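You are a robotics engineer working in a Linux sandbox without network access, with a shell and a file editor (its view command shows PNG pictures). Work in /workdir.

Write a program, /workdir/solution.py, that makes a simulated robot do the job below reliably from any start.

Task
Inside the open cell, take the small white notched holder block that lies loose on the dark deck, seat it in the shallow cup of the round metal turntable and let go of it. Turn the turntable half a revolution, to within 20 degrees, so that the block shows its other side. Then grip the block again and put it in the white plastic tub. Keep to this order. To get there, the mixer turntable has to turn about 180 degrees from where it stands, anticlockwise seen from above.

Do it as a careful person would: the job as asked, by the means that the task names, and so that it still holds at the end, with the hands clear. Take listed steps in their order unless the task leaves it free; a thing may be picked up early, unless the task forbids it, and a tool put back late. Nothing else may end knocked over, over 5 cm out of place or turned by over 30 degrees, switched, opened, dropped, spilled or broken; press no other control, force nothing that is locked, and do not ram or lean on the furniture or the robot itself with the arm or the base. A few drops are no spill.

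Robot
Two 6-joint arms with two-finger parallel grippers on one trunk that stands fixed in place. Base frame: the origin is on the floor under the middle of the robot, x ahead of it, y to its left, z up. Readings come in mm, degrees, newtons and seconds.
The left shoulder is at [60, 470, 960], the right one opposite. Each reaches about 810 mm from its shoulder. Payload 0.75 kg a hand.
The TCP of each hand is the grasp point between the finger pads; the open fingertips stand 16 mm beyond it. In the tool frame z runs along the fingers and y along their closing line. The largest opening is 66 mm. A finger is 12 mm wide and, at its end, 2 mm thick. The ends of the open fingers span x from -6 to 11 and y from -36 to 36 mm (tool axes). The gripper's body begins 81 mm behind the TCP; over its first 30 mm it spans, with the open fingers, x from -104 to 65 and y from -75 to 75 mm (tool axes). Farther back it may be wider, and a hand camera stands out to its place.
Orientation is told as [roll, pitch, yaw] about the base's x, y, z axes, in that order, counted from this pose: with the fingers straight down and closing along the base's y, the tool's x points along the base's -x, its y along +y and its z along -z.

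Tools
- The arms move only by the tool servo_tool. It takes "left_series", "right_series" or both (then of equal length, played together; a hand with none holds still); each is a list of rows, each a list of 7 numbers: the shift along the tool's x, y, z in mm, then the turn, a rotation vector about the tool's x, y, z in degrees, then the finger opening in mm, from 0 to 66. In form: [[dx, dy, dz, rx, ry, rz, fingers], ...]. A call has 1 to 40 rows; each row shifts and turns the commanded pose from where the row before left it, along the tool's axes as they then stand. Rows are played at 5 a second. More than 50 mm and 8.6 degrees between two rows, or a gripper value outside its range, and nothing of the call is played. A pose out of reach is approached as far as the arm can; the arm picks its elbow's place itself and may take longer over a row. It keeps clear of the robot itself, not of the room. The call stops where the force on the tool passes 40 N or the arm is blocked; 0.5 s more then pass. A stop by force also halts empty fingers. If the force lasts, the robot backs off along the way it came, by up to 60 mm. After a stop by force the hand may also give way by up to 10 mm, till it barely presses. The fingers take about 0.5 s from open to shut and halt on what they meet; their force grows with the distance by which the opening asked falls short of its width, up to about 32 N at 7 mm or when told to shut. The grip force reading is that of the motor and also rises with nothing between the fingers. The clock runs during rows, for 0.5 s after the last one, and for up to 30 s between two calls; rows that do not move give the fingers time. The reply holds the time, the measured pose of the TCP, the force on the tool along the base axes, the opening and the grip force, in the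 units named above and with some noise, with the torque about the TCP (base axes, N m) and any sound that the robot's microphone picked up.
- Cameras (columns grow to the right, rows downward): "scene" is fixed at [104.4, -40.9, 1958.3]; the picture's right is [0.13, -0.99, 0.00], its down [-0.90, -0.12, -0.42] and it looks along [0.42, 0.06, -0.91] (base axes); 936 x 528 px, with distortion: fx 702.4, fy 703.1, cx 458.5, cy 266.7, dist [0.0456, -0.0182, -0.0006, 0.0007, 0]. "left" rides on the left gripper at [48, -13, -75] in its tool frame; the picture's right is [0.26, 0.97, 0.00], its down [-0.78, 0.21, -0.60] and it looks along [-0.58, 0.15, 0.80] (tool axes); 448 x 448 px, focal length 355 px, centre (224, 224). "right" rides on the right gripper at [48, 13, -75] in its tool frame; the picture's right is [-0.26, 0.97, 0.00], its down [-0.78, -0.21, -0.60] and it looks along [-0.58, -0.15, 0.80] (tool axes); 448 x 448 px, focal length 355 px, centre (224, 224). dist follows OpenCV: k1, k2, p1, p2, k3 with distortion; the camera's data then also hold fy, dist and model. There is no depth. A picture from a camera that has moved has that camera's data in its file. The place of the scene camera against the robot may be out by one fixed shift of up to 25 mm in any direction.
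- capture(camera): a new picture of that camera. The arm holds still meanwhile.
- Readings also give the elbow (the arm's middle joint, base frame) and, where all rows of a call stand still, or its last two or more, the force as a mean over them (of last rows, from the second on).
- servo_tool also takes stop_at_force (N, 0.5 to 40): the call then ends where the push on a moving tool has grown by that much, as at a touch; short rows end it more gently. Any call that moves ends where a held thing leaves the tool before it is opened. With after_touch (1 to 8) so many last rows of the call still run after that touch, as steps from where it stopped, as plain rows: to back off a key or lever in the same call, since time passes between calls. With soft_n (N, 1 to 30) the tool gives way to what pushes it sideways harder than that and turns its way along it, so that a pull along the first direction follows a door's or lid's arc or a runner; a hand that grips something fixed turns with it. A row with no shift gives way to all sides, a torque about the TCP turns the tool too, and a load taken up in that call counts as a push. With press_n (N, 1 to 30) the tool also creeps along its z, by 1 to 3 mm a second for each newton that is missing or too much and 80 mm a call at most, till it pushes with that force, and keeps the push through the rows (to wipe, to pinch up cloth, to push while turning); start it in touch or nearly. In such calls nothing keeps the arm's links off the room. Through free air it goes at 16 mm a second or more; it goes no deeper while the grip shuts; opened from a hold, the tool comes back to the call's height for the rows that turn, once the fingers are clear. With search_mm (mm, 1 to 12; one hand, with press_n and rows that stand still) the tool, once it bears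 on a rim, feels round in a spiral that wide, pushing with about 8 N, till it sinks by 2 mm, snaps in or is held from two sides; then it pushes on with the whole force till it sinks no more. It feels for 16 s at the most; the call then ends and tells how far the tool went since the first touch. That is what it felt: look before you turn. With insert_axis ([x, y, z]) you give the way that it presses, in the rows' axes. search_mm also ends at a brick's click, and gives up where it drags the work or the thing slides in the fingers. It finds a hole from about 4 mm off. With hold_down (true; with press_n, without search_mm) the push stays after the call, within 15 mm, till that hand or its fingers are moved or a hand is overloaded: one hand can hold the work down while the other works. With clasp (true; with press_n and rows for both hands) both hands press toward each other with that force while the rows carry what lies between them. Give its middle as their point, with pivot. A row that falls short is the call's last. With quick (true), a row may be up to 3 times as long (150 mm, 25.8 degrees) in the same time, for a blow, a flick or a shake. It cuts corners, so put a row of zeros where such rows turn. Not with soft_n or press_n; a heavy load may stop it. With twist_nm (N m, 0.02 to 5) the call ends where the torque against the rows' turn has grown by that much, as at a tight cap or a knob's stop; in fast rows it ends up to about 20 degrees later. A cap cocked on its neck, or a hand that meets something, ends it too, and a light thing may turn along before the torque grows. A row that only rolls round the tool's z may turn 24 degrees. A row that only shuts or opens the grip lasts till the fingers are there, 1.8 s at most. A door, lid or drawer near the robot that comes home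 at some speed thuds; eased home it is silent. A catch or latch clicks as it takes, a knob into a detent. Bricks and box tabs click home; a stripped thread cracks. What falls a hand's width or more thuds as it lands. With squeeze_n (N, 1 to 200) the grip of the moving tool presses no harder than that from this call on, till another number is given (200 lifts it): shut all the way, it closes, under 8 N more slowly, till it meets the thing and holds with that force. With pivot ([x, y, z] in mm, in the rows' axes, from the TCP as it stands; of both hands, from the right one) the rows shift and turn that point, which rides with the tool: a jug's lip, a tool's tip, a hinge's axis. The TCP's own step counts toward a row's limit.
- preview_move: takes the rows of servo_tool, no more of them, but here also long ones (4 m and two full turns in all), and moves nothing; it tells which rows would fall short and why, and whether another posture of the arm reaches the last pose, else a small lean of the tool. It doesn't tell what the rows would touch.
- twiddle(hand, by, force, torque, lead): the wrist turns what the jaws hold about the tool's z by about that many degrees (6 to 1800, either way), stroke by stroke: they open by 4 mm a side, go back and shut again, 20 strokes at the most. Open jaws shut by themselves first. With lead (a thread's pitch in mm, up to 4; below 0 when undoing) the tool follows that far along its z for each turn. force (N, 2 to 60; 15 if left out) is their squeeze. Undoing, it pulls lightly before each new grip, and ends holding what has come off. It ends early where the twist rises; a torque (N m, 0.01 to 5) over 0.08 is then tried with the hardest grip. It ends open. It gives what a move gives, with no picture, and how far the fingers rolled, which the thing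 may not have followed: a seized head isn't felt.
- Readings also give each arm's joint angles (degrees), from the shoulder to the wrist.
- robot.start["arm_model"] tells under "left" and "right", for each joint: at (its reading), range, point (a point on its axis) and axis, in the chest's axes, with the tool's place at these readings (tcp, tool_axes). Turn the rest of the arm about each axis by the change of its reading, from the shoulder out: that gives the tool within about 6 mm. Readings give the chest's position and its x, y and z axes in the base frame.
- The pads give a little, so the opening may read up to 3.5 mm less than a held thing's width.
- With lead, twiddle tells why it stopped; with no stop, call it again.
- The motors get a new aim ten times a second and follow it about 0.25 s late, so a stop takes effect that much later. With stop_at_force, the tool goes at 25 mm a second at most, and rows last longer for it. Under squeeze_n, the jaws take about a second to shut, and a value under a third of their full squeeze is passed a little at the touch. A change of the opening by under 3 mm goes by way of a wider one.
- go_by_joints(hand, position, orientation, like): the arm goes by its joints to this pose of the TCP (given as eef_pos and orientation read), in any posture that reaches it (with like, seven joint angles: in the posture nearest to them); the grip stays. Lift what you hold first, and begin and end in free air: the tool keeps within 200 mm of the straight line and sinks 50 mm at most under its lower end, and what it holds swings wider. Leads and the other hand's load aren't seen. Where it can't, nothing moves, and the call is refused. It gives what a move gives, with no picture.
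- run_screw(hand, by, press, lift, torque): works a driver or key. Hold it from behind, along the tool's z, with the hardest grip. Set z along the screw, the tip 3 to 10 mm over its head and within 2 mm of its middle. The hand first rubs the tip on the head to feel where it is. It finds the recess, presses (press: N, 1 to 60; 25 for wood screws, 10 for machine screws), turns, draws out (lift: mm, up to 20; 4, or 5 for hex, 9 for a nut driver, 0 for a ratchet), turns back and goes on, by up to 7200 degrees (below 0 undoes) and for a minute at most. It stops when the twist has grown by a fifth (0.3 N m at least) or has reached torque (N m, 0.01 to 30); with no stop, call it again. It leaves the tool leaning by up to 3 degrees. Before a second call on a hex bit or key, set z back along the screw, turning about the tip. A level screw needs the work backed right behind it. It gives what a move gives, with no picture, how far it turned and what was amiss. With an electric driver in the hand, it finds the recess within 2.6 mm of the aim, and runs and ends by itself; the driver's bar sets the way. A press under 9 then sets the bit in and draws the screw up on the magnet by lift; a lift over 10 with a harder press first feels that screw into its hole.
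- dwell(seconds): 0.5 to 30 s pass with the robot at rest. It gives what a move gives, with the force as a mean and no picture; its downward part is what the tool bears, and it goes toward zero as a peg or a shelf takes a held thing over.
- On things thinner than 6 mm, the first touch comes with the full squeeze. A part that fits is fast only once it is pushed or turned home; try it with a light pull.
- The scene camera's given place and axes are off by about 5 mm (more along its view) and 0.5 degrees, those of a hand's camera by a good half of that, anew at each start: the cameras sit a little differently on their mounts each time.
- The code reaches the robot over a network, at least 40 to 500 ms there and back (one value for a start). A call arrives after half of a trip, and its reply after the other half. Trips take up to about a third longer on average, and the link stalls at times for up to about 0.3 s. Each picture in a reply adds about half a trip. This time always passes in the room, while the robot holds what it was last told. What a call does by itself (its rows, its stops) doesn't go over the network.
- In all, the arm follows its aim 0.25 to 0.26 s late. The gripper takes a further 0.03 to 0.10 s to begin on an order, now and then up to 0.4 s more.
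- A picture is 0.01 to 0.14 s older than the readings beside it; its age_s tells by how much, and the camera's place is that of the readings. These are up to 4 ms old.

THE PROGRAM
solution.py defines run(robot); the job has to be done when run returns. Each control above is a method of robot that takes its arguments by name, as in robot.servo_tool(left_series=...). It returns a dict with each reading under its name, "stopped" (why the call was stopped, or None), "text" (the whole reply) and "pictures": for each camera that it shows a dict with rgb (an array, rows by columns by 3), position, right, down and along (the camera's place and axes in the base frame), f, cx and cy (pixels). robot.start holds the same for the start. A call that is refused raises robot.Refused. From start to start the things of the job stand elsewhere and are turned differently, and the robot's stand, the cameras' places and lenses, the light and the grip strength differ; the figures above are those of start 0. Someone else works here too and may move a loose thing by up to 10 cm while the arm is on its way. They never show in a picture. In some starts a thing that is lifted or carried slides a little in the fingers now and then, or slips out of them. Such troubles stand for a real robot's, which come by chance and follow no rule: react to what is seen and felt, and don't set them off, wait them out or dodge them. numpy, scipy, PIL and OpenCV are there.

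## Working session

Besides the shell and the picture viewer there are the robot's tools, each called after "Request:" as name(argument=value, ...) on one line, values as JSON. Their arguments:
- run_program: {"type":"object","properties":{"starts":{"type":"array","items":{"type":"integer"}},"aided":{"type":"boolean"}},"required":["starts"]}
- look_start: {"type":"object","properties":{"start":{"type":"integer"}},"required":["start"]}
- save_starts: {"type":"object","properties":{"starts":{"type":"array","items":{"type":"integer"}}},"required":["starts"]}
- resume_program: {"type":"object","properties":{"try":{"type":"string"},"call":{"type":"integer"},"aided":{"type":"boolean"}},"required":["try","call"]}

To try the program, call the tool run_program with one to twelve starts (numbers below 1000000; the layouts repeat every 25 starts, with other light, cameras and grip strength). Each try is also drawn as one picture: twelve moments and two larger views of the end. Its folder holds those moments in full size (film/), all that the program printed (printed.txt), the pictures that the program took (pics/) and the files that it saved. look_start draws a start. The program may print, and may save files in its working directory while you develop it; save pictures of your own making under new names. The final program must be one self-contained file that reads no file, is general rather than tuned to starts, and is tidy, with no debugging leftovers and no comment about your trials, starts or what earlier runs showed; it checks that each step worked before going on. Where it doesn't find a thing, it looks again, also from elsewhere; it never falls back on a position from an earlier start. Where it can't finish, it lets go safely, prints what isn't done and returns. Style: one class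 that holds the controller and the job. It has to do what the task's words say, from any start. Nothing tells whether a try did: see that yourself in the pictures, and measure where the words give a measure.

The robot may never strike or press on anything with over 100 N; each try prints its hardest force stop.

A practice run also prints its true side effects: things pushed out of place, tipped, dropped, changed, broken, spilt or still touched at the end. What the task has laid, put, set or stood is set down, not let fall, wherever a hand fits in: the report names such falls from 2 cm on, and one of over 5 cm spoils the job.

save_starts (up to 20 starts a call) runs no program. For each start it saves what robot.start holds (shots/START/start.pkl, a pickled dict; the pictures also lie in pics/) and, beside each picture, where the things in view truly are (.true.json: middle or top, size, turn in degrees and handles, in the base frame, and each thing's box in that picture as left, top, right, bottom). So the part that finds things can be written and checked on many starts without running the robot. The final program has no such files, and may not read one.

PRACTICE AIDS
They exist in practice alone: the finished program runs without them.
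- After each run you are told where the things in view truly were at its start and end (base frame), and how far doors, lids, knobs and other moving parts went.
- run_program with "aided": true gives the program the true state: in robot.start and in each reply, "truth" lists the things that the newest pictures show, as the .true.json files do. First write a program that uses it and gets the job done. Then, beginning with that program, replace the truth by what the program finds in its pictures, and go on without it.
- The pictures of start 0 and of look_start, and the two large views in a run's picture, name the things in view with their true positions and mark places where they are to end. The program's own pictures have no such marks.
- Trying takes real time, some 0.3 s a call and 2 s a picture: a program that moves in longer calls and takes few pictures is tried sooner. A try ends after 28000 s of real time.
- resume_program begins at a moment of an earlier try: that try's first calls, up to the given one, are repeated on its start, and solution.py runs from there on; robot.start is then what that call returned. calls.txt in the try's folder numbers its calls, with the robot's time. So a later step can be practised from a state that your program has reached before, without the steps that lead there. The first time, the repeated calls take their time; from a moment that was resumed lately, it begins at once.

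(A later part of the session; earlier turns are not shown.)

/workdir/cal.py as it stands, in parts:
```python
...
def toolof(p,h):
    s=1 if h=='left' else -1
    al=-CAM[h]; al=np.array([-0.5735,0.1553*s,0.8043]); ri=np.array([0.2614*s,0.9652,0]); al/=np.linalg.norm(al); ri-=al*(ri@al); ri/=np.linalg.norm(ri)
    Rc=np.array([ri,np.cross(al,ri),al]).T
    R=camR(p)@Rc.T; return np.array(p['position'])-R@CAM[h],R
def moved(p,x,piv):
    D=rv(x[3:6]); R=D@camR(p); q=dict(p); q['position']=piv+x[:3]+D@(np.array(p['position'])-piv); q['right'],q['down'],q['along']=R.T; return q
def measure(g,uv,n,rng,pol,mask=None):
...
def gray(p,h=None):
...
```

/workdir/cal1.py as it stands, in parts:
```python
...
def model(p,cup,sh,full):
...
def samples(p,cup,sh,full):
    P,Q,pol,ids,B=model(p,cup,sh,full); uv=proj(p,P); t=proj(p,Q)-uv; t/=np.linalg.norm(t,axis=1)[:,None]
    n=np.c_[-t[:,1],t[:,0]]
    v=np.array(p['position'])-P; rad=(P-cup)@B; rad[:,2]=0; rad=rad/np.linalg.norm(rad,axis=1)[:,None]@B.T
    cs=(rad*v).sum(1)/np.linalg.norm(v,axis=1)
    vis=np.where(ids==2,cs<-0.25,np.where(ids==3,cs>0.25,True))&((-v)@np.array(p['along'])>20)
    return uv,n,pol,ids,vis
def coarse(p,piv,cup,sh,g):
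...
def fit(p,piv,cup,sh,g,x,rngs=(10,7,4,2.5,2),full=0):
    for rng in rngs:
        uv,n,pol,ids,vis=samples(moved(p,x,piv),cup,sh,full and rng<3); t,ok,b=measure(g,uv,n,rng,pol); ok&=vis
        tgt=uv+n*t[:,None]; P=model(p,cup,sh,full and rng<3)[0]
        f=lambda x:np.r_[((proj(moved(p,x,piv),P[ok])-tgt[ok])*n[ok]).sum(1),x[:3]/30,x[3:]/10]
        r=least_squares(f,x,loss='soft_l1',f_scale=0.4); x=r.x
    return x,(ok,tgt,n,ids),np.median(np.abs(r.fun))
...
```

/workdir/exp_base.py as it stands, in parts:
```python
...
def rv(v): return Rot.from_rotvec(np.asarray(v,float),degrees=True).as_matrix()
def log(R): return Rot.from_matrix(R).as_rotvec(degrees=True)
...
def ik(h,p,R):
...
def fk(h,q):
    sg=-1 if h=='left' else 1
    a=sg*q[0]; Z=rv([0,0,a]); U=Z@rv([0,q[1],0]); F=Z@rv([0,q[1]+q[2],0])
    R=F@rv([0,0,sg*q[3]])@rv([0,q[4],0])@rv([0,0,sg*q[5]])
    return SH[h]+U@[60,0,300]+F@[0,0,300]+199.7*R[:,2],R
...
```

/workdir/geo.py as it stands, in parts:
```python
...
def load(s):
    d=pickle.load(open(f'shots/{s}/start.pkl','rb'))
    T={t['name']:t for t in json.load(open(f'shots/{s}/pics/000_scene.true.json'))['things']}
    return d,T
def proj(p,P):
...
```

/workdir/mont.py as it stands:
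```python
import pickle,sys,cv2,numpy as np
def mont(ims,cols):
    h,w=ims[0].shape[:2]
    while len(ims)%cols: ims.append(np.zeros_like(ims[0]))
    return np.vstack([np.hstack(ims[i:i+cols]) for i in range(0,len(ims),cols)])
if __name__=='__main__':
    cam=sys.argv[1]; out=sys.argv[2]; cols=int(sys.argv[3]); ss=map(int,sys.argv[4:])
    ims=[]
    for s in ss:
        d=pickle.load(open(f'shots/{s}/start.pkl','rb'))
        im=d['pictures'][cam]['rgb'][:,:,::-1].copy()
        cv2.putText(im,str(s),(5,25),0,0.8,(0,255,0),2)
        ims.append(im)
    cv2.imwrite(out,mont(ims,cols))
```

Request:
run_program(starts=[0,17,12], aided=true)

```text
start 0: the program ran to its end; ended at 197 s after 105 calls; force stops 36, the hardest at 65 N; side effects: none; picture: runs/005_start0/film.png
truly, at the start (base frame, mm): large syringe holder middle [501.0, 220.0, 916.0], turned -158.0 degrees; mixer cup top [592.0, 134.0, 936.0], turned -90.0 degrees; mixer turntable middle [593.0, 134.0, 934.0], turned to -0.0 degrees (shut 0.0, open 360.0); plastic tub middle [553.0, -162.0, 944.0], turned -11.0 degrees; folded wipe middle [512.0, -709.0, 1087.0], its own corners [[474.0, -659.0, 1085.0], [472.0, -661.0, 1086.0], [472.0, -663.0, 1086.0], [475.0, -661.0, 1087.0]], 27% lying open; loading door lock middle [379.0, -403.0, 1294.0], turned to 90.0 degrees (shut 0.0, open 90.0); loading door handle middle [347.0, -402.0, 1370.0], turned to 0.0 degrees (shut 0.0, open 90.0); loading door middle [364.0, -886.0, 1422.0], turned to 0.0 degrees (shut 0.0, open 100.0)
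truly, at the end (base frame, mm): large syringe holder middle [501.0, 220.0, 916.0], turned -158.0 degrees; mixer cup top [592.0, 134.0, 936.0], turned -110.0 degrees; mixer turntable middle [593.0, 134.0, 934.0], turned to -20.5 degrees (shut 0.0, open 360.0); plastic tub middle [553.0, -162.0, 944.0], turned -11.0 degrees; loading door lock middle [379.0, -403.0, 1294.0], turned to 90.0 degrees (shut 0.0, open 90.0); loading door handle middle [347.0, -402.0, 1370.0], turned to 0.0 degrees (shut 0.0, open 90.0)
truly, parts that move: mixer turntable turns from 0 (shut) to 360 (open) degrees: -0 at the start, -34.9 to -0 on the way, -20.5 at the end; loading door lock turns from 0 (shut) to 90 (open) degrees: 90 at the start, 90 to 90 on the way, 90 at the end; loading door handle turns from 0 (shut) to 90 (open) degrees: 0 at the start, 0 to 0 on the way, 0 at the end; loading door turns from 0 (shut) to 100 (open) degrees: 0 at the start, 0 to 0 on the way, 0 at the end
 q [35.1 44.9 45.   2.7 49.8 12.2] dq [  2.8 -10.9  10.    2.7   5.6  12.2] F [ 20. -15.  10.] stopped in row 8 (left hand): the force on the tool passed its limit at 40 N (the readings are from after the stop); the commanded pose is now the measured one
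left t 122.7 q [35.1 44.8 45.3  2.6 49.4 12.9] dq [ 2.8 -6.   0.3  2.6 10.2 12.9] F [ 12. -11.  10.] stopped in row 6 (left hand): the force on the tool passed its limit at 64 N (the readings are from after the stop); the commanded pose is now the measured one
left t 125.0 q [35.1 44.8 45.4  2.5 49.3 13.3] dq [ 2.8 -6.1  0.4  2.5 10.1 13.3] F [ 14. -11.  12.] stopped in row 8 (left hand): the force on the tool passed its limit at 55 N (the readings are from after the stop); the commanded pose is now the measured one
left t 127.3 q [35.1 44.7 45.5  2.5 49.1 13.7] dq [ 2.8 -6.1  0.5  2.5 10.  13.7] F [ 13. -10.   9.] stopped in row 8 (left hand): the force on the tool passed its limit at 40 N (the readings are from after the stop); the commanded pose is now the measured one
left t 131.2 q [35.1 44.6 45.7  2.4 48.9 13.9] dq [ 2.8 -6.2  0.7  2.4  9.7 13.9] F [ 14. -11.  10.] stopped in row 16 (left hand): the force on the tool passed its limit at 40 N (the readings are from after the stop); the commanded pose is now the measured one
left t 134.2 q [35.2 39.7 57.1  2.  37.7  7. ] dq [ 2.9 -3.6 -2.9  2.   6.1  7. ] F [-22.  14.  -4.] stopped in row 9 (left hand): the force on the tool passed its limit at 65 N (the readings are from after the stop); the commanded pose is now the measured one
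left t 137.6 q [35.1 39.6 57.3  2.1 37.6  5.7] dq [ 2.9 -3.8 -2.7  2.1  5.9  5.7] F [-19.  13.  -6.] stopped in row 13 (left hand): the force on the tool passed its limit at 59 N (the readings are from after the stop); the commanded pose is now the measured one
left t 143.2 q [35.2 39.2 58.5  2.  36.   5.7] dq [ 2.9 -4.2 -1.5  2.   4.4  5.7] F [-8.  4.  4.] stopped in row 24 (left hand): the force on the tool passed its limit at 61 N (the readings are from after the stop); the commanded pose is now the measured one
left t 149.5 q [35.1 39.1 58.8  2.3 35.6  5.5] dq [ 2.8 -4.3 -1.2  2.3  4.   5.5] F [10. -9.  8.] stopped in row 28 (left hand): the force on the tool passed its limit at 40 N (the readings are from after the stop); the commanded pose is now the measured one
t 158.2 [ 118. -642. 1158.] e [ 2.7 -2.4 -0.2] [ 0.3 -0.3 -0. ] F [  4. -10.   9.] q [-71.1 -29.1  98.3   0.2 111.4 -71. ] dq [ 0.2  0.7 -0.4  0.3 -0.   0.3]

start 17: the program ran to its end; ended at 193 s after 108 calls; force stops 30, the hardest at 66 N; side effects: none; picture: runs/005_start17/film.png
truly, at the start (base frame, mm): large syringe holder middle [472.0, 222.0, 916.0], turned -50.0 degrees; mixer cup top [592.0, 84.0, 936.0], turned -90.0 degrees; mixer turntable middle [593.0, 84.0, 934.0], turned to -0.0 degrees (shut 0.0, open 360.0); plastic tub middle [636.0, -102.0, 944.0], turned -161.0 degrees
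truly, at the end (base frame, mm): large syringe holder middle [472.0, 222.0, 916.0], turned -50.0 degrees; mixer cup top [592.0, 84.0, 936.0], turned -133.0 degrees; mixer turntable middle [593.0, 84.0, 934.0], turned to -43.5 degrees (shut 0.0, open 360.0); plastic tub middle [636.0, -102.0, 944.0], turned -161.0 degrees; left hatch lock middle [98.0, 633.0, 1150.0], turned to 0.0 degrees (shut 0.0, open 90.0)
truly, parts that move: mixer turntable turns from 0 (shut) to 360 (open) degrees: -0 at the start, -157 to -0 on the way, -43.5 at the end; left hatch lock turns from 0 (shut) to 90 (open) degrees: 0 at the start, 0 to 0 on the way, 0 at the end
1.6 49.3  7.1] dq [ 2.1 -4.6  1.3  1.6  5.2  7.1] F [-22.  16.  -3.] stopped in row 11 (left hand): the force on the tool passed its limit at 66 N (the readings are from after the stop); the commanded pose is now the measured one
left t 119.2 q [38.1 51.2 36.2  1.4 49.5  7.5] dq [ 2.1 -4.6  1.2  1.4  5.3  7.5] F [-21.  15.  -6.] stopped in row 5 (left hand): the force on the tool passed its limit at 40 N (the readings are from after the stop); the commanded pose is now the measured one
left t 122.6 q [38.1 51.3 35.9  1.3 49.8  7.4] dq [ 2.1 -4.5  0.9  1.3  5.6  7.4] F [-21.  16.  -7.] stopped in row 14 (left hand): the force on the tool passed its limit at 40 N (the readings are from after the stop); the commanded pose is now the measured one
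left t 125.7 q [38.1 47.8 44.8  1.1 41.   3.9] dq [ 2.1 -3.1 -0.2  1.1  1.8  3.9] F [-25.   4.  26.] 
left t 128.3 q [36.  41.2 58.7  0.1 30.6 -1.5] dq [ 0.1 -2.1 -1.3  0.1 -1.1 -1.5] F [ 16. -11.  18.] 
left t 131.0 q [33.2 32.7 66.2  2.2 46.1  1.9] dq [ 23.2  42.7 -18.8   2.2 -53.9  -8.1] F [-18.  10.  -3.] stopped in row 8 (left hand): the force on the tool passed its limit at 40 N (the readings are from after the stop); the commanded pose is now the measured one
t 143.6 [ 161. -102. 1174.] e [ 1.8  4.2 -6.8] [-1.1  0.1  0. ] F [ 6. 22. 15.] q [7.440e+01 1.180e+01 5.340e+01 1.000e-01 1.166e+02 7.420e+01] dq [-0.1  1.4 -0.5 -0.1  0.3 -0.2] 
right t 148.6 q [ 22.7 -11.7  76.4   2.8 115.6  35.1] dq [ 82.7  34.3 -33.6   2.8  -0.4  35.1] F [ -7.  -3. -13.] stopped in row 21 (right hand): the force on the tool passed its limit at 40 N (the readings are from after the stop); the commanded pose is now the measured one
right t 150.3 q [ 20.1 -13.1  78.    3.9 115.4  25.6] dq [ 80.1  32.9 -32.    3.9  -0.6  25.6] F [ -7.  -2. -10.] stopped in row 5 (right hand): the force on the tool passed its limit at 40 N (the readings are from after the stop); the commanded pose is now the measured one
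right t 152.6 q [ 17.5 -14.4  79.4   5.5 114.9  16.9] dq [ 77.5  31.6 -30.6   5.5  -1.1  16.9] F [-6. -1. -9.] stopped in row 8 (right hand): the force on the tool passed its limit at 40 N (the readings are from after the stop); the commanded pose is now the measured one
right t 155.4 q [ 16.1 -15.1  80.2   6.5 114.9  11.6] dq [ 76.1  30.9 -29.8   6.5  -1.1  11.6] F [-3.  1. -2.] stopped in row 11 (right hand): the force on the tool passed its limit at 40 N (the readings are from after the stop); the commanded pose is now the measured one

start 12: the program ran to its end; ended at 145 s after 99 calls; force stops 18, the hardest at 45 N; side effects: none; picture: runs/005_start12/film.png
truly, at the start (base frame, mm): large syringe holder middle [484.0, 87.0, 916.0], turned 24.0 degrees; mixer cup top [592.0, 84.0, 936.0], turned -90.0 degrees; mixer turntable middle [593.0, 84.0, 934.0], turned to -0.0 degrees (shut 0.0, open 360.0); plastic tub middle [655.0, -58.0, 944.0], turned 98.0 degrees; loading door lock middle [379.0, -453.0, 1294.0], turned to 90.0 degrees (shut 0.0, open 90.0); loading door handle middle [347.0, -452.0, 1370.0], turned to 0.0 degrees (shut 0.0, open 90.0); folded wipe middle [512.0, -759.0, 1087.0], its own corners [[474.0, -709.0, 1085.0], [472.0, -711.0, 1086.0], [472.0, -713.0, 1086.0], [475.0, -711.0, 1087.0]], 27% lying open; loading door middle [364.0, -936.0, 1422.0], turned to 0.0 degrees (shut 0.0, open 100.0)
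truly, at the end (base frame, mm): large syringe holder middle [484.0, 87.0, 916.0], turned 24.0 degrees; mixer cup top [592.0, 84.0, 936.0], turned 50.0 degrees; mixer turntable middle [593.0, 84.0, 934.0], turned to 139.6 degrees (shut 0.0, open 360.0); plastic tub middle [661.0, -81.0, 944.0], turned 103.0 degrees; loading door lock middle [379.0, -453.0, 1294.0], turned to 90.0 degrees (shut 0.0, open 90.0)
truly, parts that move: mixer turntable turns from 0 (shut) to 360 (open) degrees: -0 at the start, -0 to 139.6 on the way, 139.6 at the end; loading door lock turns from 0 (shut) to 90 (open) degrees: 90 at the start, 90 to 90 on the way, 90 at the end; loading door handle turns from 0 (shut) to 90 (open) degrees: 0 at the start, 0 to 0 on the way, 0 at the end; loading door turns from 0 (shut) to 100 (open) degrees: 0 at the start, 0 to 0 on the way, 0 at the end
4 53.  37.1 -0.3 40.1 -1.6] dq [-0.5  2.1 -7.9 -0.3  1.  -1.6] F [-26.  18.  -3.] stopped in row 3 (left hand): the force on the tool passed its limit at 40 N (the readings are from after the stop); the commanded pose is now the measured one
left t 81.5 q [35.5 52.5 39.  -0.5 39.2 -1.3] dq [-0.5  1.6 -6.  -0.5  0.  -1.3] F [12. -8.  4.] stopped in row 6 (left hand): the force on the tool passed its limit at 40 N (the readings are from after the stop); the commanded pose is now the measured one
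left t 83.5 q [35.5 51.8 40.3 -0.5 38.3 -1.4] dq [-0.5  1.  -4.7 -0.5 -0.9 -1.4] F [ 14. -10.   4.] stopped in row 8 (left hand): the force on the tool passed its limit at 40 N (the readings are from after the stop); the commanded pose is now the measured one
left t 87.0 q [35.5 51.  41.8 -0.9 37.2 -1.2] dq [-0.4  0.1 -3.2 -0.9 -1.9 -1.2] F [ 18. -12.   3.] stopped in row 15 (left hand): the force on the tool passed its limit at 40 N (the readings are from after the stop); the commanded pose is now the measured one
left t 88.2 q [35.5 49.4 44.7 -0.8 35.2 -1.6] dq [ -0.4   6.  -15.3  -0.8   3.5  -1.6] F [-19.  13.  -4.] stopped in row 3 (left hand): the force on the tool passed its limit at 40 N (the readings are from after the stop); the commanded pose is now the measured one
left t 89.6 q [35.5 48.5 46.9 -0.6 33.2 -1.8] dq [ -0.5   5.1 -13.1  -0.6   1.6  -1.8] F [-3.  1. -1.] stopped in row 5 (left hand): the force on the tool passed its limit at 40 N (the readings are from after the stop); the commanded pose is now the measured one
left t 91.3 q [35.5 47.9 48.3 -0.2 31.7 -2.3] dq [ -0.5   4.6 -11.7  -0.2   0.   -2.3] F [ 0. -0. -0.] stopped in row 6 (left hand): the force on the tool passed its limit at 40 N (the readings are from after the stop); the commanded pose is now the measured one
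left t 93.4 q [35.4 47.6 49.2 -0.1 30.7 -2.6] dq [ -0.5   4.2 -10.8  -0.1  -1.   -2.6] F [11. -8.  3.] stopped in row 8 (left hand): the force on the tool passed its limit at 40 N (the readings are from after the stop); the commanded pose is now the measured one
left t 94.8 q [34.8 44.3 51.2  0.  34.5 -1. ] dq [ 24.8  54.3 -33.8   0.  -65.5 -11. ] F [-20.  14.  -1.] stopped in row 4 (left hand): the force on the tool passed its limit at 40 N (the readings are from after the stop); the commanded pose is now the measured one
t 108.4 [ 118. -643. 1158.] e [ 0.9 -2.1 -0.4] [ 0.3 -0.  -0.1] F [  4. -10.   9.] q [-71.2 -29.2  98.4  -0.2 111.3 -71.1] dq [-0.   0.6 -0.4  0.1 -0.   0.1]
```

```bash
cd /workdir
for s in 0 17 12; do echo == $s; cut -c1-110 runs/005_start$s/printed.txt | head -9; done
cat > cal2.py <<'E'
from cal1 import *
exec(open('exp_base.py').read())
sh=np.array([68,62,10,0,-6,238,-112,433,0,0.])
out={}
for s in (0,17,12):
    L=pickle.load(open(f'runs/005_start{s}/log.pkl','rb')); T={t['name']:t for t in L[0][1]['truth']}; cup=np.array(T['mixer cup']['top'])
    for h in ('left','right'):
        items=[]; prev=None
        for i,(tag,r,c) in enumerate(L):
            if h not in r['pictures']: continue
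            p=r['pictures'][h]; g=gray(p,h); piv,Rt=toolof(p,h); q=ik(h,piv,Rt)
            uv=proj(p,cup)
            if not(60<uv[0]<390 and 50<uv[1]<400) or piv[2]<1000 or L[max(i-1,0)][1].get(h+'_grip_width',66)<60: continue
            x=coarse(p,piv,cup,sh,g); best=None
            for dz in (0,-6,6):
                x1,m,e=fit(p,piv,cup,sh,g,x+np.r_[dz*np.array(p['along']),0,0,0],full=1)
                uv,n,pol,ids,vis=samples(moved(p,x1,piv),cup,sh,1); t,ok,b=measure(g,uv,n,2,pol); sc=(ok&vis&(abs(t)<.5)).sum()
                if best is None or sc>best[0]: best=(sc,x1,m,e)
            sc,x,m,e=best
            print(s,h,i,x.round(1),round(e,2),sc,(m[0]&(m[3]==4)).sum(),q.round(0))
            items.append(dict(i=i,p=p,x=x,m=m,q=q,piv=piv,cup=cup,dq=q-ik(h,*c[h]),e=e))
        out[s,h]=items
pickle.dump(out,open('cal2.pkl','wb'))
E
time python3 cal2.py
```

```text
== 0
left t 63.2 q [36.1 33.6 67.5 -2.3 37.8 13.9] dq [ 3.8 -9.8  7.5 -2.3  6.1 13.9] F [10. -7.  3.] stopped in ro
left t 67.3 q [34.7 37.6 62.   0.1 33.1  2.9] dq [ 2.4 -5.8  2.   0.1  1.5  2.9] F [ 1. -3.  3.] stopped in ro
left t 70.9 q [34.9 37.6 62.   0.6 33.   2.5] dq [ 2.6 -5.7  2.   0.6  1.3  2.5] F [-2.  0.  2.] stopped in ro
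left t 76.6 q [35.  37.9 61.5  0.7 33.3  2.9] dq [ 2.7 -5.5  1.5  0.7  1.6  2.9] F [ 3. -4.  4.] stopped in ro
left t 78.4 q [35.2 38.4 60.3  1.1 34.4  3.4] dq [  2.9 -12.4  15.3   1.1  -4.7   3.4] F [ 14. -11.  10.] stop
left t 79.9 q [35.1 38.6 59.8  1.5 35.   3.6] dq [  2.9 -12.3  14.8   1.5  -4.2   3.6] F [12. -9.  9.] stopped
left t 81.9 q [35.2 38.8 59.2  1.4 35.6  4.2] dq [  3.  -12.   14.2   1.4  -3.5   4.2] F [10. -9.  7.] stopped
left t 84.5 q [35.2 39.1 58.6  1.8 36.3  4.4] dq [  2.9 -11.8  13.6   1.8  -2.8   4.4] F [11. -8.  6.] stopped
left t 86.3 q [35.3 39.8 57.   1.9 38.2  5.2] dq [  3.  -16.1  22.    1.9  -6.    5.2] F [ 13. -11.   9.] stop
== 17
left t 61.9 q [37.  36.3 60.   2.1 57.7 21.7] dq [ 1.  -7.1  0.   2.1 26.  21.7] F [ 6. -6. -4.] stopped in ro
left t 67.7 q [37.1 40.1 60.  -0.1 32.8  1. ] dq [ 1.1 -3.2 -0.  -0.1  1.1  1. ] F [-16.   6.  15.] 
left t 70.0 q [37.5 46.3 47.5  0.2 39.8  1.5] dq [ 1.5 -4.6  2.5  0.2  0.7  1.5] F [ 16. -14.   8.] stopped in
left t 72.3 q [37.7 46.5 47.1  0.3 39.8  1.8] dq [ 1.8 -4.3  2.1  0.3  0.7  1.8] F [ 0. -2.  2.] stopped in ro
left t 75.5 q [37.8 46.6 46.9  0.7 39.9  1.9] dq [ 1.8 -4.3  1.9  0.7  0.7  1.9] F [-4.  2.  0.] stopped in ro
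left t 81.1 q [37.8 46.2 47.9  0.8 38.8  1.6] dq [ 1.8 -4.6  2.9  0.8 -0.3  1.6] F [-10.   6.  -1.] stopped in
left t 82.9 q [37.9 47.  46.1  1.  40.6  2.2] dq [ 2.  -8.8 11.1  1.  -3.5  2.2] F [ 16. -12.   9.] stopped in
left t 84.4 q [38.  47.6 44.7  1.1 41.9  2.5] dq [ 2.  -8.3  9.7  1.1 -2.3  2.5] F [ 5. -6.  5.] stopped in ro
left t 86.4 q [38.  47.7 44.3  1.3 42.2  2.7] dq [ 2.1 -8.1  9.3  1.3 -1.9  2.7] F [-9.  7. -2.] stopped in ro
== 12
left t 48.6 q [37.7 39.2 60.1  1.4 39.6  6. ] dq [ 1.7 -4.1  0.1  1.4  8.   6. ] F [-8.  6. -2.] stopped in ro
left t 51.8 q [36.7 40.5 59.8  0.6 31.4  2.1] dq [ 0.7 -2.8 -0.2  0.6 -0.2  2.1] F [-17.   9.  12.] 
left t 53.5 q [37.1 46.3 47.7  0.5 38.7  1.7] dq [ 1.1 -4.5  2.7  0.5 -0.4  1.7] F [ 12. -12.   9.] stopped in
left t 55.4 q [37.2 46.3 47.9  0.6 38.5  1.5] dq [ 1.2 -4.6  2.9  0.6 -0.7  1.5] F [10. -9.  6.] stopped in ro
left t 58.2 q [37.3 46.6 47.1  0.5 38.9  1.4] dq [ 1.3 -4.3  2.1  0.5 -0.2  1.4] F [ 10. -10.   7.] stopped in
left t 63.5 q [37.2 47.  45.9  0.6 39.7  1.4] dq [ 1.3 -3.8  0.9  0.6  0.6  1.4] F [ 13. -11.   8.] stopped in
left t 65.7 q [36.3 53.3 36.  -0.  42.8 -0.7] dq [ 0.3 -2.5  1.  -0.  -1.4 -0.7] F [-23.  15.   5.] 
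left t 67.2 q [36.  58.7 26.4 -0.3 47.5 -0.5] dq [ 0.1 -2.2  1.4 -0.3 -1.7 -0.5] F [-24.  17.   1.] 
left t 68.4 q [36.  62.6 18.8 -0.1 51.7 -0.5] dq [-0.  -1.7  0.8 -0.1 -1.  -0.5] F [-17.  11.   3.] 
0 left 0 [ 4.5 10.   2.   0.6  4.1 -3.5] 0.34 225 80 [ 50.   8.  57.   0. 115.  49.]
0 left 2 [ 1.9  3.7 -3.9 -0.5  4.4 -2.6] 0.23 153 3 [ 30.  22.  53. -15.  92. -66.]
0 left 4 [-0.9  2.7 -3.2 -0.8  4.1 -1.7] 0.27 150 1 [ 29.  22.  55.  -8.  89. -66.]
0 left 6 [ 0.3  1.8  2.1 -1.1  3.1 -2.1] 0.28 170 14 [ 21.  20.  72.   8.  74. -47.]
0 left 8 [ 0.6  4.6 -3.6 -0.   5.   0.6] 0.21 112 0 [ 41.  19.  70. -20.  78. -46.]
0 left 10 [ 0.9  4.1 -1.3 -0.3  4.5 -1.8] 0.21 165 9 [ 34.  19.  63. -12.  90. -37.]
0 left 12 [ 1.9  2.9  5.2 -1.6  2.3 -3. ] 0.29 175 29 [ 19.  28.  61.  22.  83. -33.]
0 left 14 [ 1.7  1.4  4.6 -1.3  2.6 -2.8] 0.23 216 58 [ 19.  13.  78.  18.  79. -28.]
0 left 16 [ 1.7  3.9  1.7 -0.3  3.3 -2.3] 0.2 214 54 [ 27.  18.  75.   7.  69. -19.]
0 left 18 [ 1.9  6.4 -1.5  0.8  4.4 -1.6] 0.18 164 28 [ 41.  18.  68. -13.  82. -15.]
0 left 20 [ 1.9  5.   1.7 -0.4  3.5 -2.6] 0.19 222 61 [32. 11. 76.  7. 80.  4.]
0 left 22 [ 2.8  6.   2.6 -0.9  2.8 -2.9] 0.23 170 64 [29. 26. 65. 19. 73. 10.]
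0 left 24 [ 2.5  8.7 -0.4  0.6  3.7 -2.4] 0.16 229 81 [41. 19. 66.  1. 77. 46.]
0 left 26 [-3.8  3.1  6.4 -1.5  5.9  0.1] 0.41 56 0 [ 26.  26.  58. -11.  98. -77.]
0 left 28 [-0.9 -0.8  4.6 -1.9  3.7 -1.5] 0.37 134 0 [ 21.  13.  82.   7.  86. -46.]
0 left 30 [-3.4 12.6  3.   1.3  4.3 -1.3] 0.35 118 71 [ 48.   3. 101. -12.  59.  68.]
0 right 92 [-2.6  3.7  1.7  2.8 -0.8  3.2] 0.18 109 17 [ 49.  26.  52. -12.  76. -60.]
0 right 94 [-6.4  5.6  7.8  4.1 -1.4  1.7] 0.35 215 85 [50. 27. 51. 15. 77. 25.]
0 right 96 [-7.3  5.6  8.1  3.9 -1.3  2. ] 0.2 239 105 [51. 27. 51. 11. 76. 34.]
17 left 0 [-2.6 -1.6  6.6 -0.4 -0.2  2.5] 0.15 159 81 [ 49.   4.  63.  -0. 114.  49.]
17 left 2 [-2.2 -0.3  6.5 -0.5  0.3  3.2] 0.3 186 30 [ 19.  23.  60.  18.  89. -44.]
17 left 4 [-3.3 -3.2  5.2 -1.9 -0.5  2.9] 0.27 113 6 [ 46.  26.  57. -21.  85. -43.]
17 left 6 [-2.6 -0.2  6.8 -0.8 -0.   3.1] 0.28 180 34 [ 26.  24.  66.   6.  76. -41.]
17 left 8 [-3.3 -2.3  5.2 -1.7 -0.6  2.6] 0.23 171 22 [ 41.  25.  58. -20.  85. -40.]
17 left 10 [-1.9  1.2  6.3 -0.2  0.5  3. ] 0.22 220 59 [ 25.  33.  53.  21.  84. -27.]
17 left 12 [-2.2 -0.6  6.6 -0.4  0.3  3.1] 0.24 213 56 [ 26.  17.  72.  16.  80. -21.]
17 left 14 [-2.8 -0.5  6.7 -0.7  0.1  2.9] 0.21 199 60 [ 32.  23.  67.   5.  72. -13.]
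17 left 16 [-3.3 -1.9  5.4 -1.3 -0.4  2.6] 0.15 212 57 [ 46.  25.  54. -15.  89. -12.]
17 left 18 [-2.   0.4  6.  -0.5  0.5  2.9] 0.21 209 63 [29. 28. 58. 16. 77. -7.]
17 left 20 [-2.7 -1.2  6.5 -0.6  0.2  3. ] 0.17 225 63 [37. 17. 67.  5. 82. 10.]
17 left 22 [-2.3  1.   5.8 -0.7  0.9  2.9] 0.22 185 67 [34. 33. 53. 17. 76. 16.]
17 left 24 [-3.8 -1.2  5.7 -0.9  0.4  2.9] 0.15 228 86 [45. 28. 52. -1. 82. 51.]
17 right 86 [ 4.3  1.1  1.  -0.9 -1.8 -2.5] 0.14 161 60 [ 55. -10.  76.  -1. 110.  30.]
17 right 88 [ 0.8  6.4  2.1 -0.3 -1.1 -1.7] 0.22 155 57 [ 49.  29.  51. -19.  74. -50.]
17 right 90 [ 1.3  7.   2.  -0.5 -1.5 -1.8] 0.19 196 79 [ 49.  26.  56. -19.  80. -41.]
17 right 92 [ 2.9  5.6  0.3 -0.9 -1.2 -2.3] 0.14 224 85 [48. 22. 58. -2. 83. -8.]
17 right 94 [ 3.   4.5 -1.3 -1.1 -0.8 -2.3] 0.13 231 89 [46. 24. 59. 10. 74. 11.]
17 right 96 [ 4.6  3.2 -1.9 -1.4 -0.8 -2. ] 0.17 231 89 [46. 24. 53. 14. 79. 26.]
17 right 98 [ 4.9  1.6 -1.7 -0.5 -1.2 -1.8] 0.11 251 82 [54. 26. 53.  2. 73. 43.]
17 right 100 [ 1.7  5.4  3.1 -0.5 -1.6 -1.6] 0.13 177 82 [ 42.  23.  63. -23.  77. -26.]
17 right 102 [ 3.6  6.9  1.  -0.8 -1.6 -2.1] 0.12 162 107 [ 42.  27.  50. -13.  87. -14.]
17 right 104 [ 4.2  7.1 -0.  -1.  -1.7 -2.2] 0.1 174 123 [ 41.  25.  52. -11.  92. -13.]
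12 left 0 [ 6.4 -8.2 -1.2  1.5 -4.4 -0.9] 0.14 201 109 [ 49.   6.  60.  -0. 114.  49.]
12 left 2 [-3.4 -4.5 -0.   3.5 -3.1 -0.8] 0.14 168 18 [ 19.  23.  59.  19.  89. -44.]
12 left 4 [-2.1 -7.9  9.   2.5 -3.7 -2.9] 0.19 125 11 [ 46.  26.  57. -21.  85. -43.]
12 left 6 [-3.5 -5.3  4.3  3.5 -3.4 -1.9] 0.15 168 22 [ 26.  24.  66.   6.  75. -41.]
12 left 8 [-2.7 -9.6  9.5  3.  -3.6 -2.2] 0.16 149 20 [ 41.  24.  58. -20.  85. -40.]
12 left 10 [-2.9 -4.4 -0.1  3.5 -3.5 -1.2] 0.16 173 33 [ 24.  32.  53.  21.  84. -27.]
12 left 12 [-2.8 -4.6  1.9  3.6 -3.6 -1.7] 0.15 193 50 [ 26.  18.  72.  16.  79. -22.]
12 left 14 [-3.  -6.1  5.   3.4 -3.9 -2.3] 0.15 177 54 [ 32.  23.  67.   5.  72. -13.]
12 left 16 [-2.3 -8.8  7.3  2.3 -4.1 -1.8] 0.13 180 40 [ 46.  25.  53. -14.  89. -12.]
12 left 18 [-3.  -5.   1.8  3.4 -3.8 -1.7] 0.14 185 50 [29. 28. 58. 16. 77. -7.]
12 left 20 [-1.5 -6.6  3.3  2.8 -4.2 -1.7] 0.18 211 57 [37. 18. 67.  5. 82. 10.]
12 left 22 [-3.  -5.8  1.1  3.  -4.1 -1.6] 0.14 168 59 [34. 33. 53. 17. 75. 17.]
12 left 24 [-2.1 -7.7  4.9  2.3 -4.6 -1.8] 0.15 189 61 [46. 28. 52. -1. 82. 51.]
12 left 26 [-2.5 -4.9  8.1  1.5 -1.1  0.9] 0.29 58 0 [ 33.  33.  50.   9. 100. -40.]
12 left 28 [-1.  -4.6  4.2  2.4 -3.8 -2.3] 0.18 128 22 [ 39.  18.  74.   7.  86. -10.]
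12 left 30 [-0.5 -5.9  2.3  2.2 -4.4 -2.2] 0.12 200 55 [42. 26. 63.  9. 82. 39.]
12 right 77 [ 3.8  1.6 -4.5 -2.2 -2.2 -0.1] 0.15 173 68 [ 56. -10.  76.  -1. 110.  30.]
12 right 79 [ 4.5  2.3 -0.3 -2.3 -1.7  0.4] 0.21 154 35 [ 50.  30.  50. -18.  75. -51.]
12 right 81 [ 3.9  2.2 -1.  -2.4 -1.9  0.4] 0.19 181 61 [ 50.  26.  55. -19.  80. -41.]
12 right 83 [ 2.8  1.5 -4.4 -2.3 -2.   0.4] 0.15 234 85 [49. 22. 59. -2. 83. -8.]
12 right 85 [ 1.2  2.7 -6.8 -2.3 -2.   0.4] 0.15 217 88 [46. 24. 59. 10. 75. 11.]
12 right 87 [ 2.1  3.1 -7.8 -2.5 -2.1  0.6] 0.25 210 89 [46. 24. 53. 14. 79. 25.]
12 right 89 [ 2.9  1.9 -5.8 -2.1 -2.2  0.7] 0.17 208 68 [55. 27. 52.  2. 74. 43.]
12 right 91 [ 3.4  0.7 -1.  -2.6 -1.6  0.4] 0.15 198 83 [ 41.  27.  53. -16.  82. -33.]
12 right 93 [ 4.1  1.   0.3 -2.5 -1.7  0.5] 0.12 196 68 [ 45.  26.  57. -24.  81. -31.]
12 right 95 [ 2.7  2.4 -3.6 -2.7 -1.9  0.3] 0.12 146 90 [42. 26. 51. -6. 87.  1.]
12 right 97 [ -9.  -26.   -0.4   4.8   0.5   1.3] 0.12 70 42 [43. 26. 53.  1. 76. 51.]
real	0m45.580s
user	0m48.980s
sys	0m3.737s
```

```bash
cd /workdir; cat > cal3.py <<'E'
from cal1 import *
exec(open('exp_base.py').read())
np.set_printoptions(linewidth=200,suppress=True)
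D=pickle.load(open('cal2.pkl','rb'))
D[12,'right']=D[12,'right'][:-1]
for k in D: D[k]=[it for it in D[k] if it['e']<0.34 and it['m'][0].sum()>120]
sh=np.array([68,62,10,0,-6,238,-112,433,0,0.,0,0,0])
items=[it for k in D for it in D[k]]
def res(it,x,sh):
    ok,tgt,n,ids=it['m']; p=moved(it['p'],x,it['piv']); s=sh[:10].copy(); s[5:8]-=[sh[10],sh[11],sh[11]]
    P=model(p,it['cup']+sh[10:13],s,1)[0]; return ((proj(p,P[ok])-tgt[ok])*n[ok]).sum(1)
from scipy.sparse import lil_matrix
for rep in range(2):
    N=len(items); f=lambda z:np.concatenate([res(it,z[13+6*i:19+6*i],z[:13]) for i,it in enumerate(items)]+[(z[:13]-sh0)/sg])
    sh0=np.array([68,62,10,0,-6,238,-112,433,0,0.,0,0,0]); sg=np.array([.01,9,9,9,9,.01,.01,9,9,9,1,1,1])
    ns=[it['m'][0].sum() for it in items]; S=lil_matrix((sum(ns)+13,13+6*N)); S[:,:13]=1; o=0
    for i,n in enumerate(ns): S[o:o+n,13+6*i:19+6*i]=1; o+=n
    r=least_squares(f,np.r_[sh,np.concatenate([it['x'] for it in items])],loss='soft_l1',f_scale=0.3,jac_sparsity=S,x_scale='jac',max_nfev=25)
    sh=r.x[:13]; print(sh.round(2),np.median(abs(r.fun)))
    for i,it in enumerate(items):
        it['x']=r.x[13+6*i:19+6*i]; s=sh[:10].copy(); s[5:8]-=[sh[10],sh[11],sh[11]]
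        h=[k[1] for k in D if any(it is j for j in D[k])][0]
        it['x'],it['m'],e=fit(it['p'],it['piv'],it['cup']+sh[10:13],s,gray(it['p'],h),it['x'],rngs=(2,),full=1)
pickle.dump((D,sh),open('cal3.pkl','wb'))
E
time python3 cal3.py
cat > cal4.py <<'E'
from cal1 import *
exec(open('exp_base.py').read())
np.set_printoptions(linewidth=200,suppress=True)
D,sh=pickle.load(open('cal3.pkl','rb'))
for (s,h),its in D.items():
    its=[it for it in its if (it['m'][0]&(it['m'][3]==4)).sum()>15]
    if len(its)<6: continue
    def pred(it,z,mode):
        q=it['q']; d=z[:6].copy()
        if mode>=1:
            d[1]+=z[12]*(np.sin(np.radians(q[1]+11))*.6+np.sin(np.radians(q[1]+q[2]))*.4-.7); d[2]+=z[13]*(np.sin(np.radians(q[1]+q[2]))-1); d[4]+=z[14]*np.sin(np.radians(q[1]+q[2]+q[4]))
        if mode>=2: d-=z[15:21]*np.sign(it['dq'])
        p,R=fk(h,q+d); p0,R0_=fk(h,q)
        return np.r_[p+R@z[6:9]-p0,log(R@rv(z[9:12])@R0_.T)]
    for mode in (0,1,2):
        f=lambda z:np.concatenate([(pred(it,z,mode)-it['x'])/[.5,.5,.5,.15,.15,.15] for it in its]+[z[:6]/3,z[6:9]/2,z[9:12]/.3,z[12:15]/2,z[15:]/.5])
        r=least_squares(f,np.zeros(21)); e=np.array([pred(it,r.x,mode)-it['x'] for it in its])
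        print(s,h,len(its),mode,'rms',np.sqrt((e**2).mean(0)).round(2),'dq',r.x[:6].round(1),'mnt',r.x[6:12].round(1),r.x[12:].round(2) if mode else '')
E
python3 cal4.py
```

```text
[  68.     62.99    8.66   -2.31   -6.34  238.   -112.    437.38   -0.06   -0.07    0.76    1.01    0.01] 0.13489016779951205
[  68.     63.24    8.67   -2.52   -6.29  238.   -112.    438.46   -0.03   -0.11    0.46    1.22    0.02] 0.12367696584665265
0 left 8 0 rms [0.35 0.62 0.49 0.16 0.14 0.21] dq [-1.8  0.9 -1.7  3.   3.8 -3.8] mnt [-3.7  3.1  2.  -0.1  0.3  0. ] 
0 left 8 1 rms [0.29 0.64 0.42 0.16 0.15 0.21] dq [-1.8  0.9 -1.8  3.   3.7 -3.8] mnt [-3.6  3.   2.  -0.   0.3  0. ] [-0.39  0.25  0.57  0.    0.    0.    0.    0.    0.  ]
0 left 8 2 rms [0.28 0.64 0.41 0.16 0.15 0.22] dq [-1.8  0.9 -1.8  2.9  3.7 -3.7] mnt [-3.6  3.   2.  -0.   0.3  0. ] [-0.27  0.28  0.6   0.   -0.01  0.05 -0.08 -0.01 -0.1 ]
17 left 12 0 rms [0.71 0.52 0.83 0.13 0.08 0.07] dq [-0.  -0.   0.   0.4 -0.4  2.8] mnt [ 2.4  0.4 -5.1 -0.4 -0.3 -0. ] 
17 left 12 1 rms [0.51 0.67 0.42 0.11 0.09 0.09] dq [-0.  -0.2  0.3  0.5 -0.4  2.7] mnt [ 2.2  0.2 -5.2 -0.5 -0.2 -0. ] [ 0.91  1.88 -0.81  0.    0.    0.    0.    0.    0.  ]
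17 left 12 2 rms [0.5  0.66 0.41 0.12 0.09 0.09] dq [-0.  -0.2  0.2  0.5 -0.4  2.7] mnt [ 2.2  0.2 -5.2 -0.5 -0.2 -0. ] [ 0.91  1.9  -0.66  0.01 -0.01 -0.01  0.01  0.03  0.07]
17 right 10 0 rms [0.67 1.   1.16 0.11 0.17 0.08] dq [ 0.9  0.5 -0.3 -2.5 -0.3  2.6] mnt [-3.3  0.8  1.  -0.2 -0.1  0. ] 
17 right 10 1 rms [0.92 0.46 0.47 0.11 0.14 0.1 ] dq [ 0.9  0.8 -0.8 -2.6 -0.1  2.6] mnt [-2.8  0.7  0.7 -0.3 -0.3  0. ] [-1.35 -1.49  0.46  0.    0.    0.    0.    0.    0.  ]
17 right 10 2 rms [0.63 0.25 0.31 0.08 0.12 0.1 ] dq [ 1.3  0.6 -0.6 -2.6  0.   3. ] mnt [-3.7  0.4  1.6 -0.4 -0.4  0. ] [-1.34 -0.31  0.3  -0.3   0.03  0.01 -0.07  0.03 -0.25]
12 left 14 0 rms [0.83 0.89 0.83 0.15 0.17 0.13] dq [ 2.  -0.3  0.9 -4.6 -2.  -0.5] mnt [ 0.7 -2.2 -4.5 -0.  -0.2  0. ] 
12 left 14 1 rms [0.83 0.86 0.79 0.14 0.18 0.13] dq [ 2.  -0.3  0.9 -4.6 -2.2 -0.6] mnt [ 0.6 -2.2 -4.4 -0.  -0.2  0. ] [ 0.36 -1.5   0.6   0.    0.    0.    0.    0.    0.  ]
12 left 14 2 rms [0.81 0.81 0.79 0.14 0.19 0.13] dq [ 2.  -0.3  0.8 -4.5 -2.1 -0.5] mnt [ 0.6 -2.3 -4.2  0.  -0.2  0. ] [ 0.4  -1.74  0.69  0.02 -0.01 -0.    0.07 -0.02 -0.01]
12 right 10 0 rms [0.51 0.56 0.79 0.1  0.13 0.09] dq [ 1.   0.5 -0.5 -3.1  0.1 -0.1] mnt [-0.  -0.4  5.9 -0.1  0.1 -0. ] 
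12 right 10 1 rms [0.56 0.35 0.33 0.11 0.1  0.1 ] dq [ 1.1  0.8 -0.9 -3.1  0.3 -0.1] mnt [ 0.3 -0.4  5.5 -0.1 -0.1 -0. ] [-0.87 -1.49  0.3   0.    0.    0.    0.    0.    0.  ]
12 right 10 2 rms [0.52 0.35 0.31 0.12 0.1  0.1 ] dq [ 1.   0.8 -0.9 -3.1  0.3 -0.1] mnt [ 0.2 -0.5  5.6 -0.1 -0.1 -0. ] [-0.25 -1.27  0.25 -0.03  0.13  0.01  0.05  0.01  0.04]
real	0m21.205s
user	0m25.365s
sys	0m0.223s
```

```bash
cd /workdir
python3 -c "
import pickle,cv2,numpy as np
from mont import mont
ims=[]
for s,ii in ((17,(100,102,104,106)),(12,(91,95,97)),(0,(100,102)),(17,(32,34,36))):
    L=pickle.load(open(f'runs/005_start{s}/log.pkl','rb'))
    for i in ii:
        for c,p in L[i][1]['pictures'].items():
            im=(255*(p['rgb'][:,:,::-1]/255.)**.75).astype(np.uint8).copy(); cv2.putText(im,f'{s} {i} {c}',(5,25),0,0.7,(0,255,0),2); ims.append(im[:448,:448])
cv2.imwrite('v/a.png',mont(ims,4))
"
```

```text
(no output)
```

View /workdir/v/a.png

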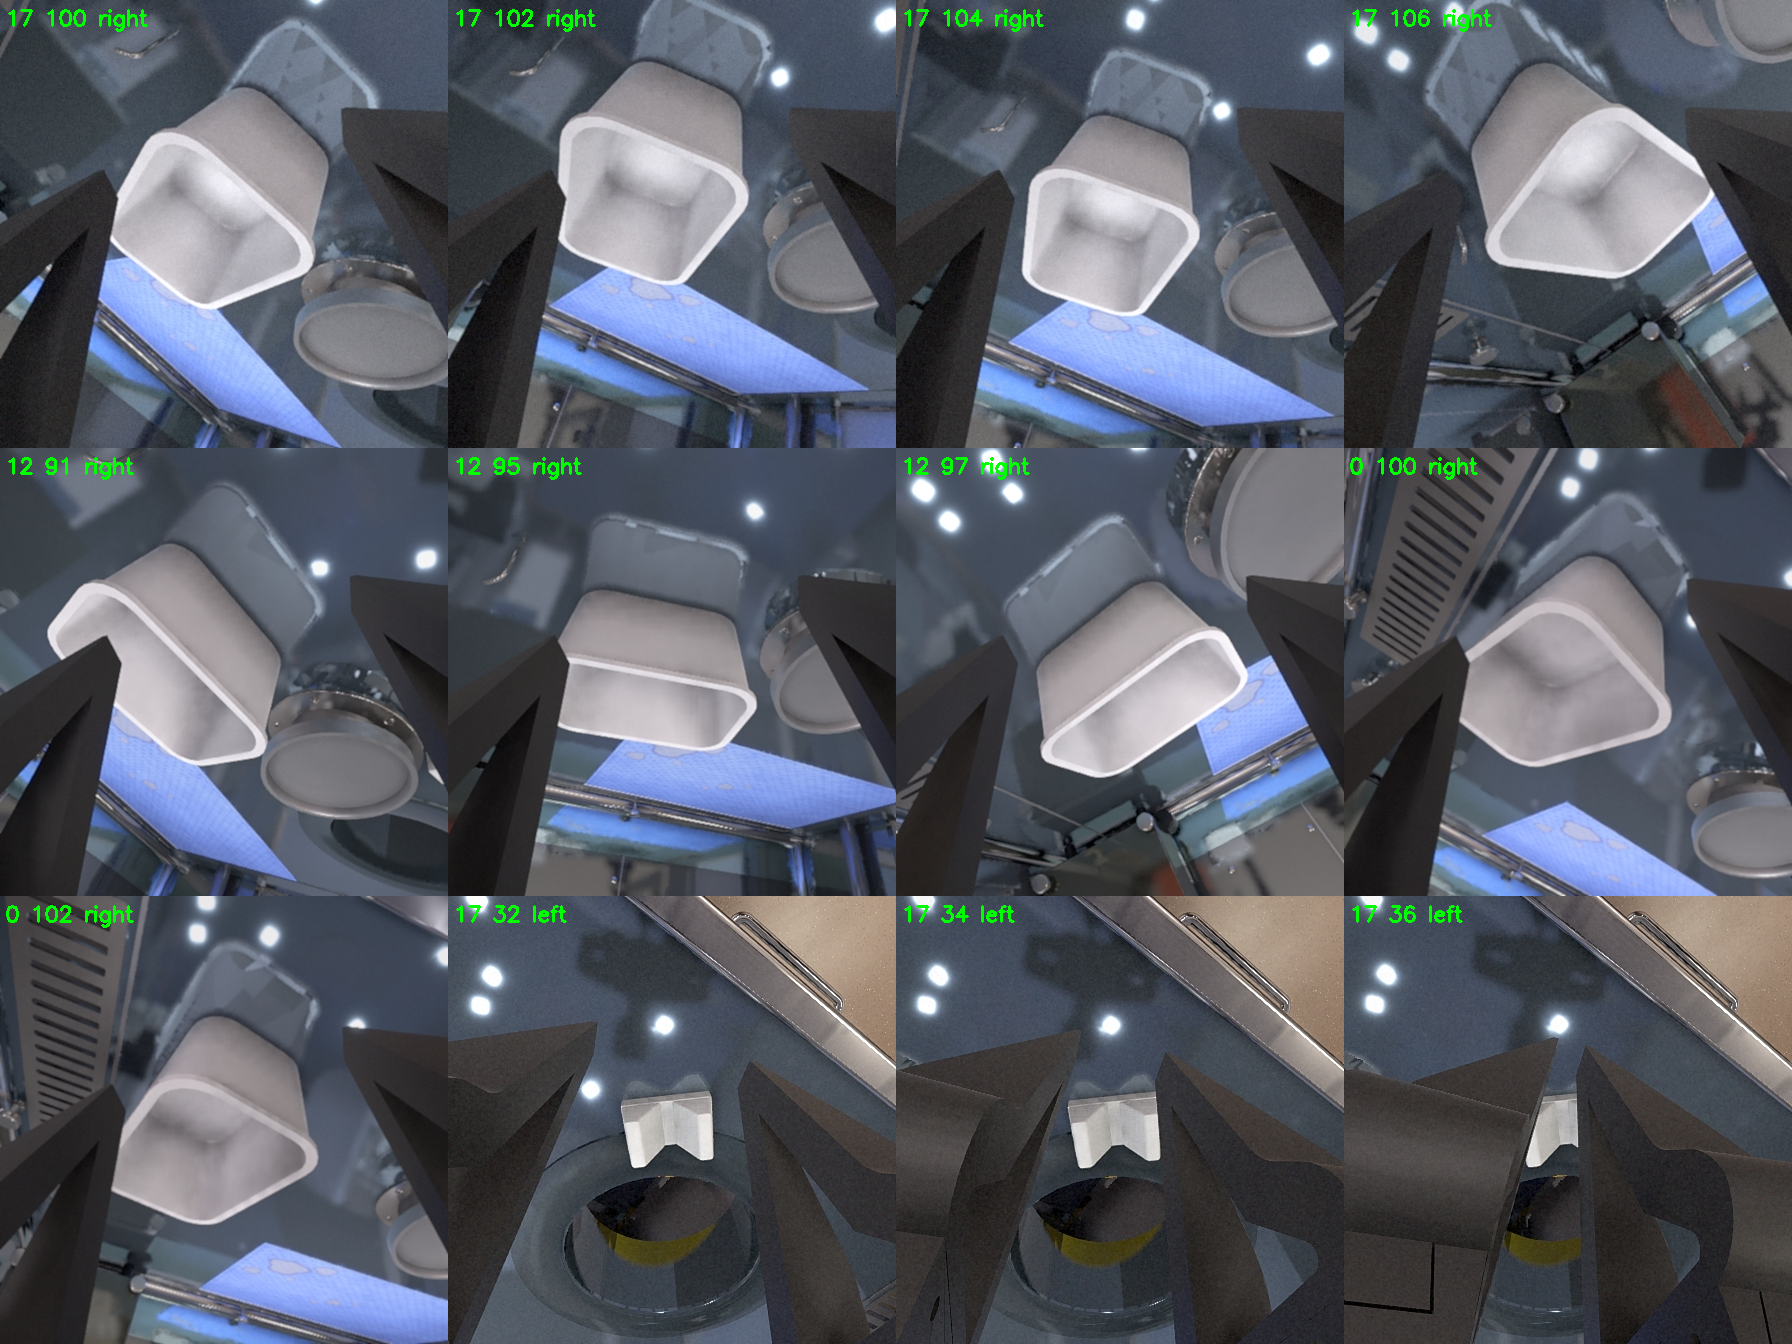

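```bash
cd /workdir; python3 -c "
import pickle,cv2,numpy as np
from mont import mont
L=pickle.load(open('runs/005_start17/log.pkl','rb')); ims=[]
for i in (30,32,34,36):
    p=L[i][1]['pictures']['left']; im=cv2.resize(p['rgb'][:,:,::-1],None,fx=1.75,fy=1.75,interpolation=cv2.INTER_CUBIC)
    im=np.clip(im*2.0,0,255).astype(np.uint8)
    for k in range(0,448,50):
        cv2.line(im,(int(k*1.75),0),(int(k*1.75),784),(0,200,0),1); cv2.line(im,(0,int(k*1.75)),(784,int(k*1.75)),(0,200,0),1)
        cv2.putText(im,str(k),(int(k*1.75),12),0,.45,(0,0,255)); cv2.putText(im,str(k),(0,int(k*1.75)),0,.45,(0,0,255))
    ims.append(im); print(L[i-1][1]['left_grip_width'])
cv2.imwrite('v/a.png',mont(ims,2))
"
```

```text
66.1
44.8
25.1
8.0
```

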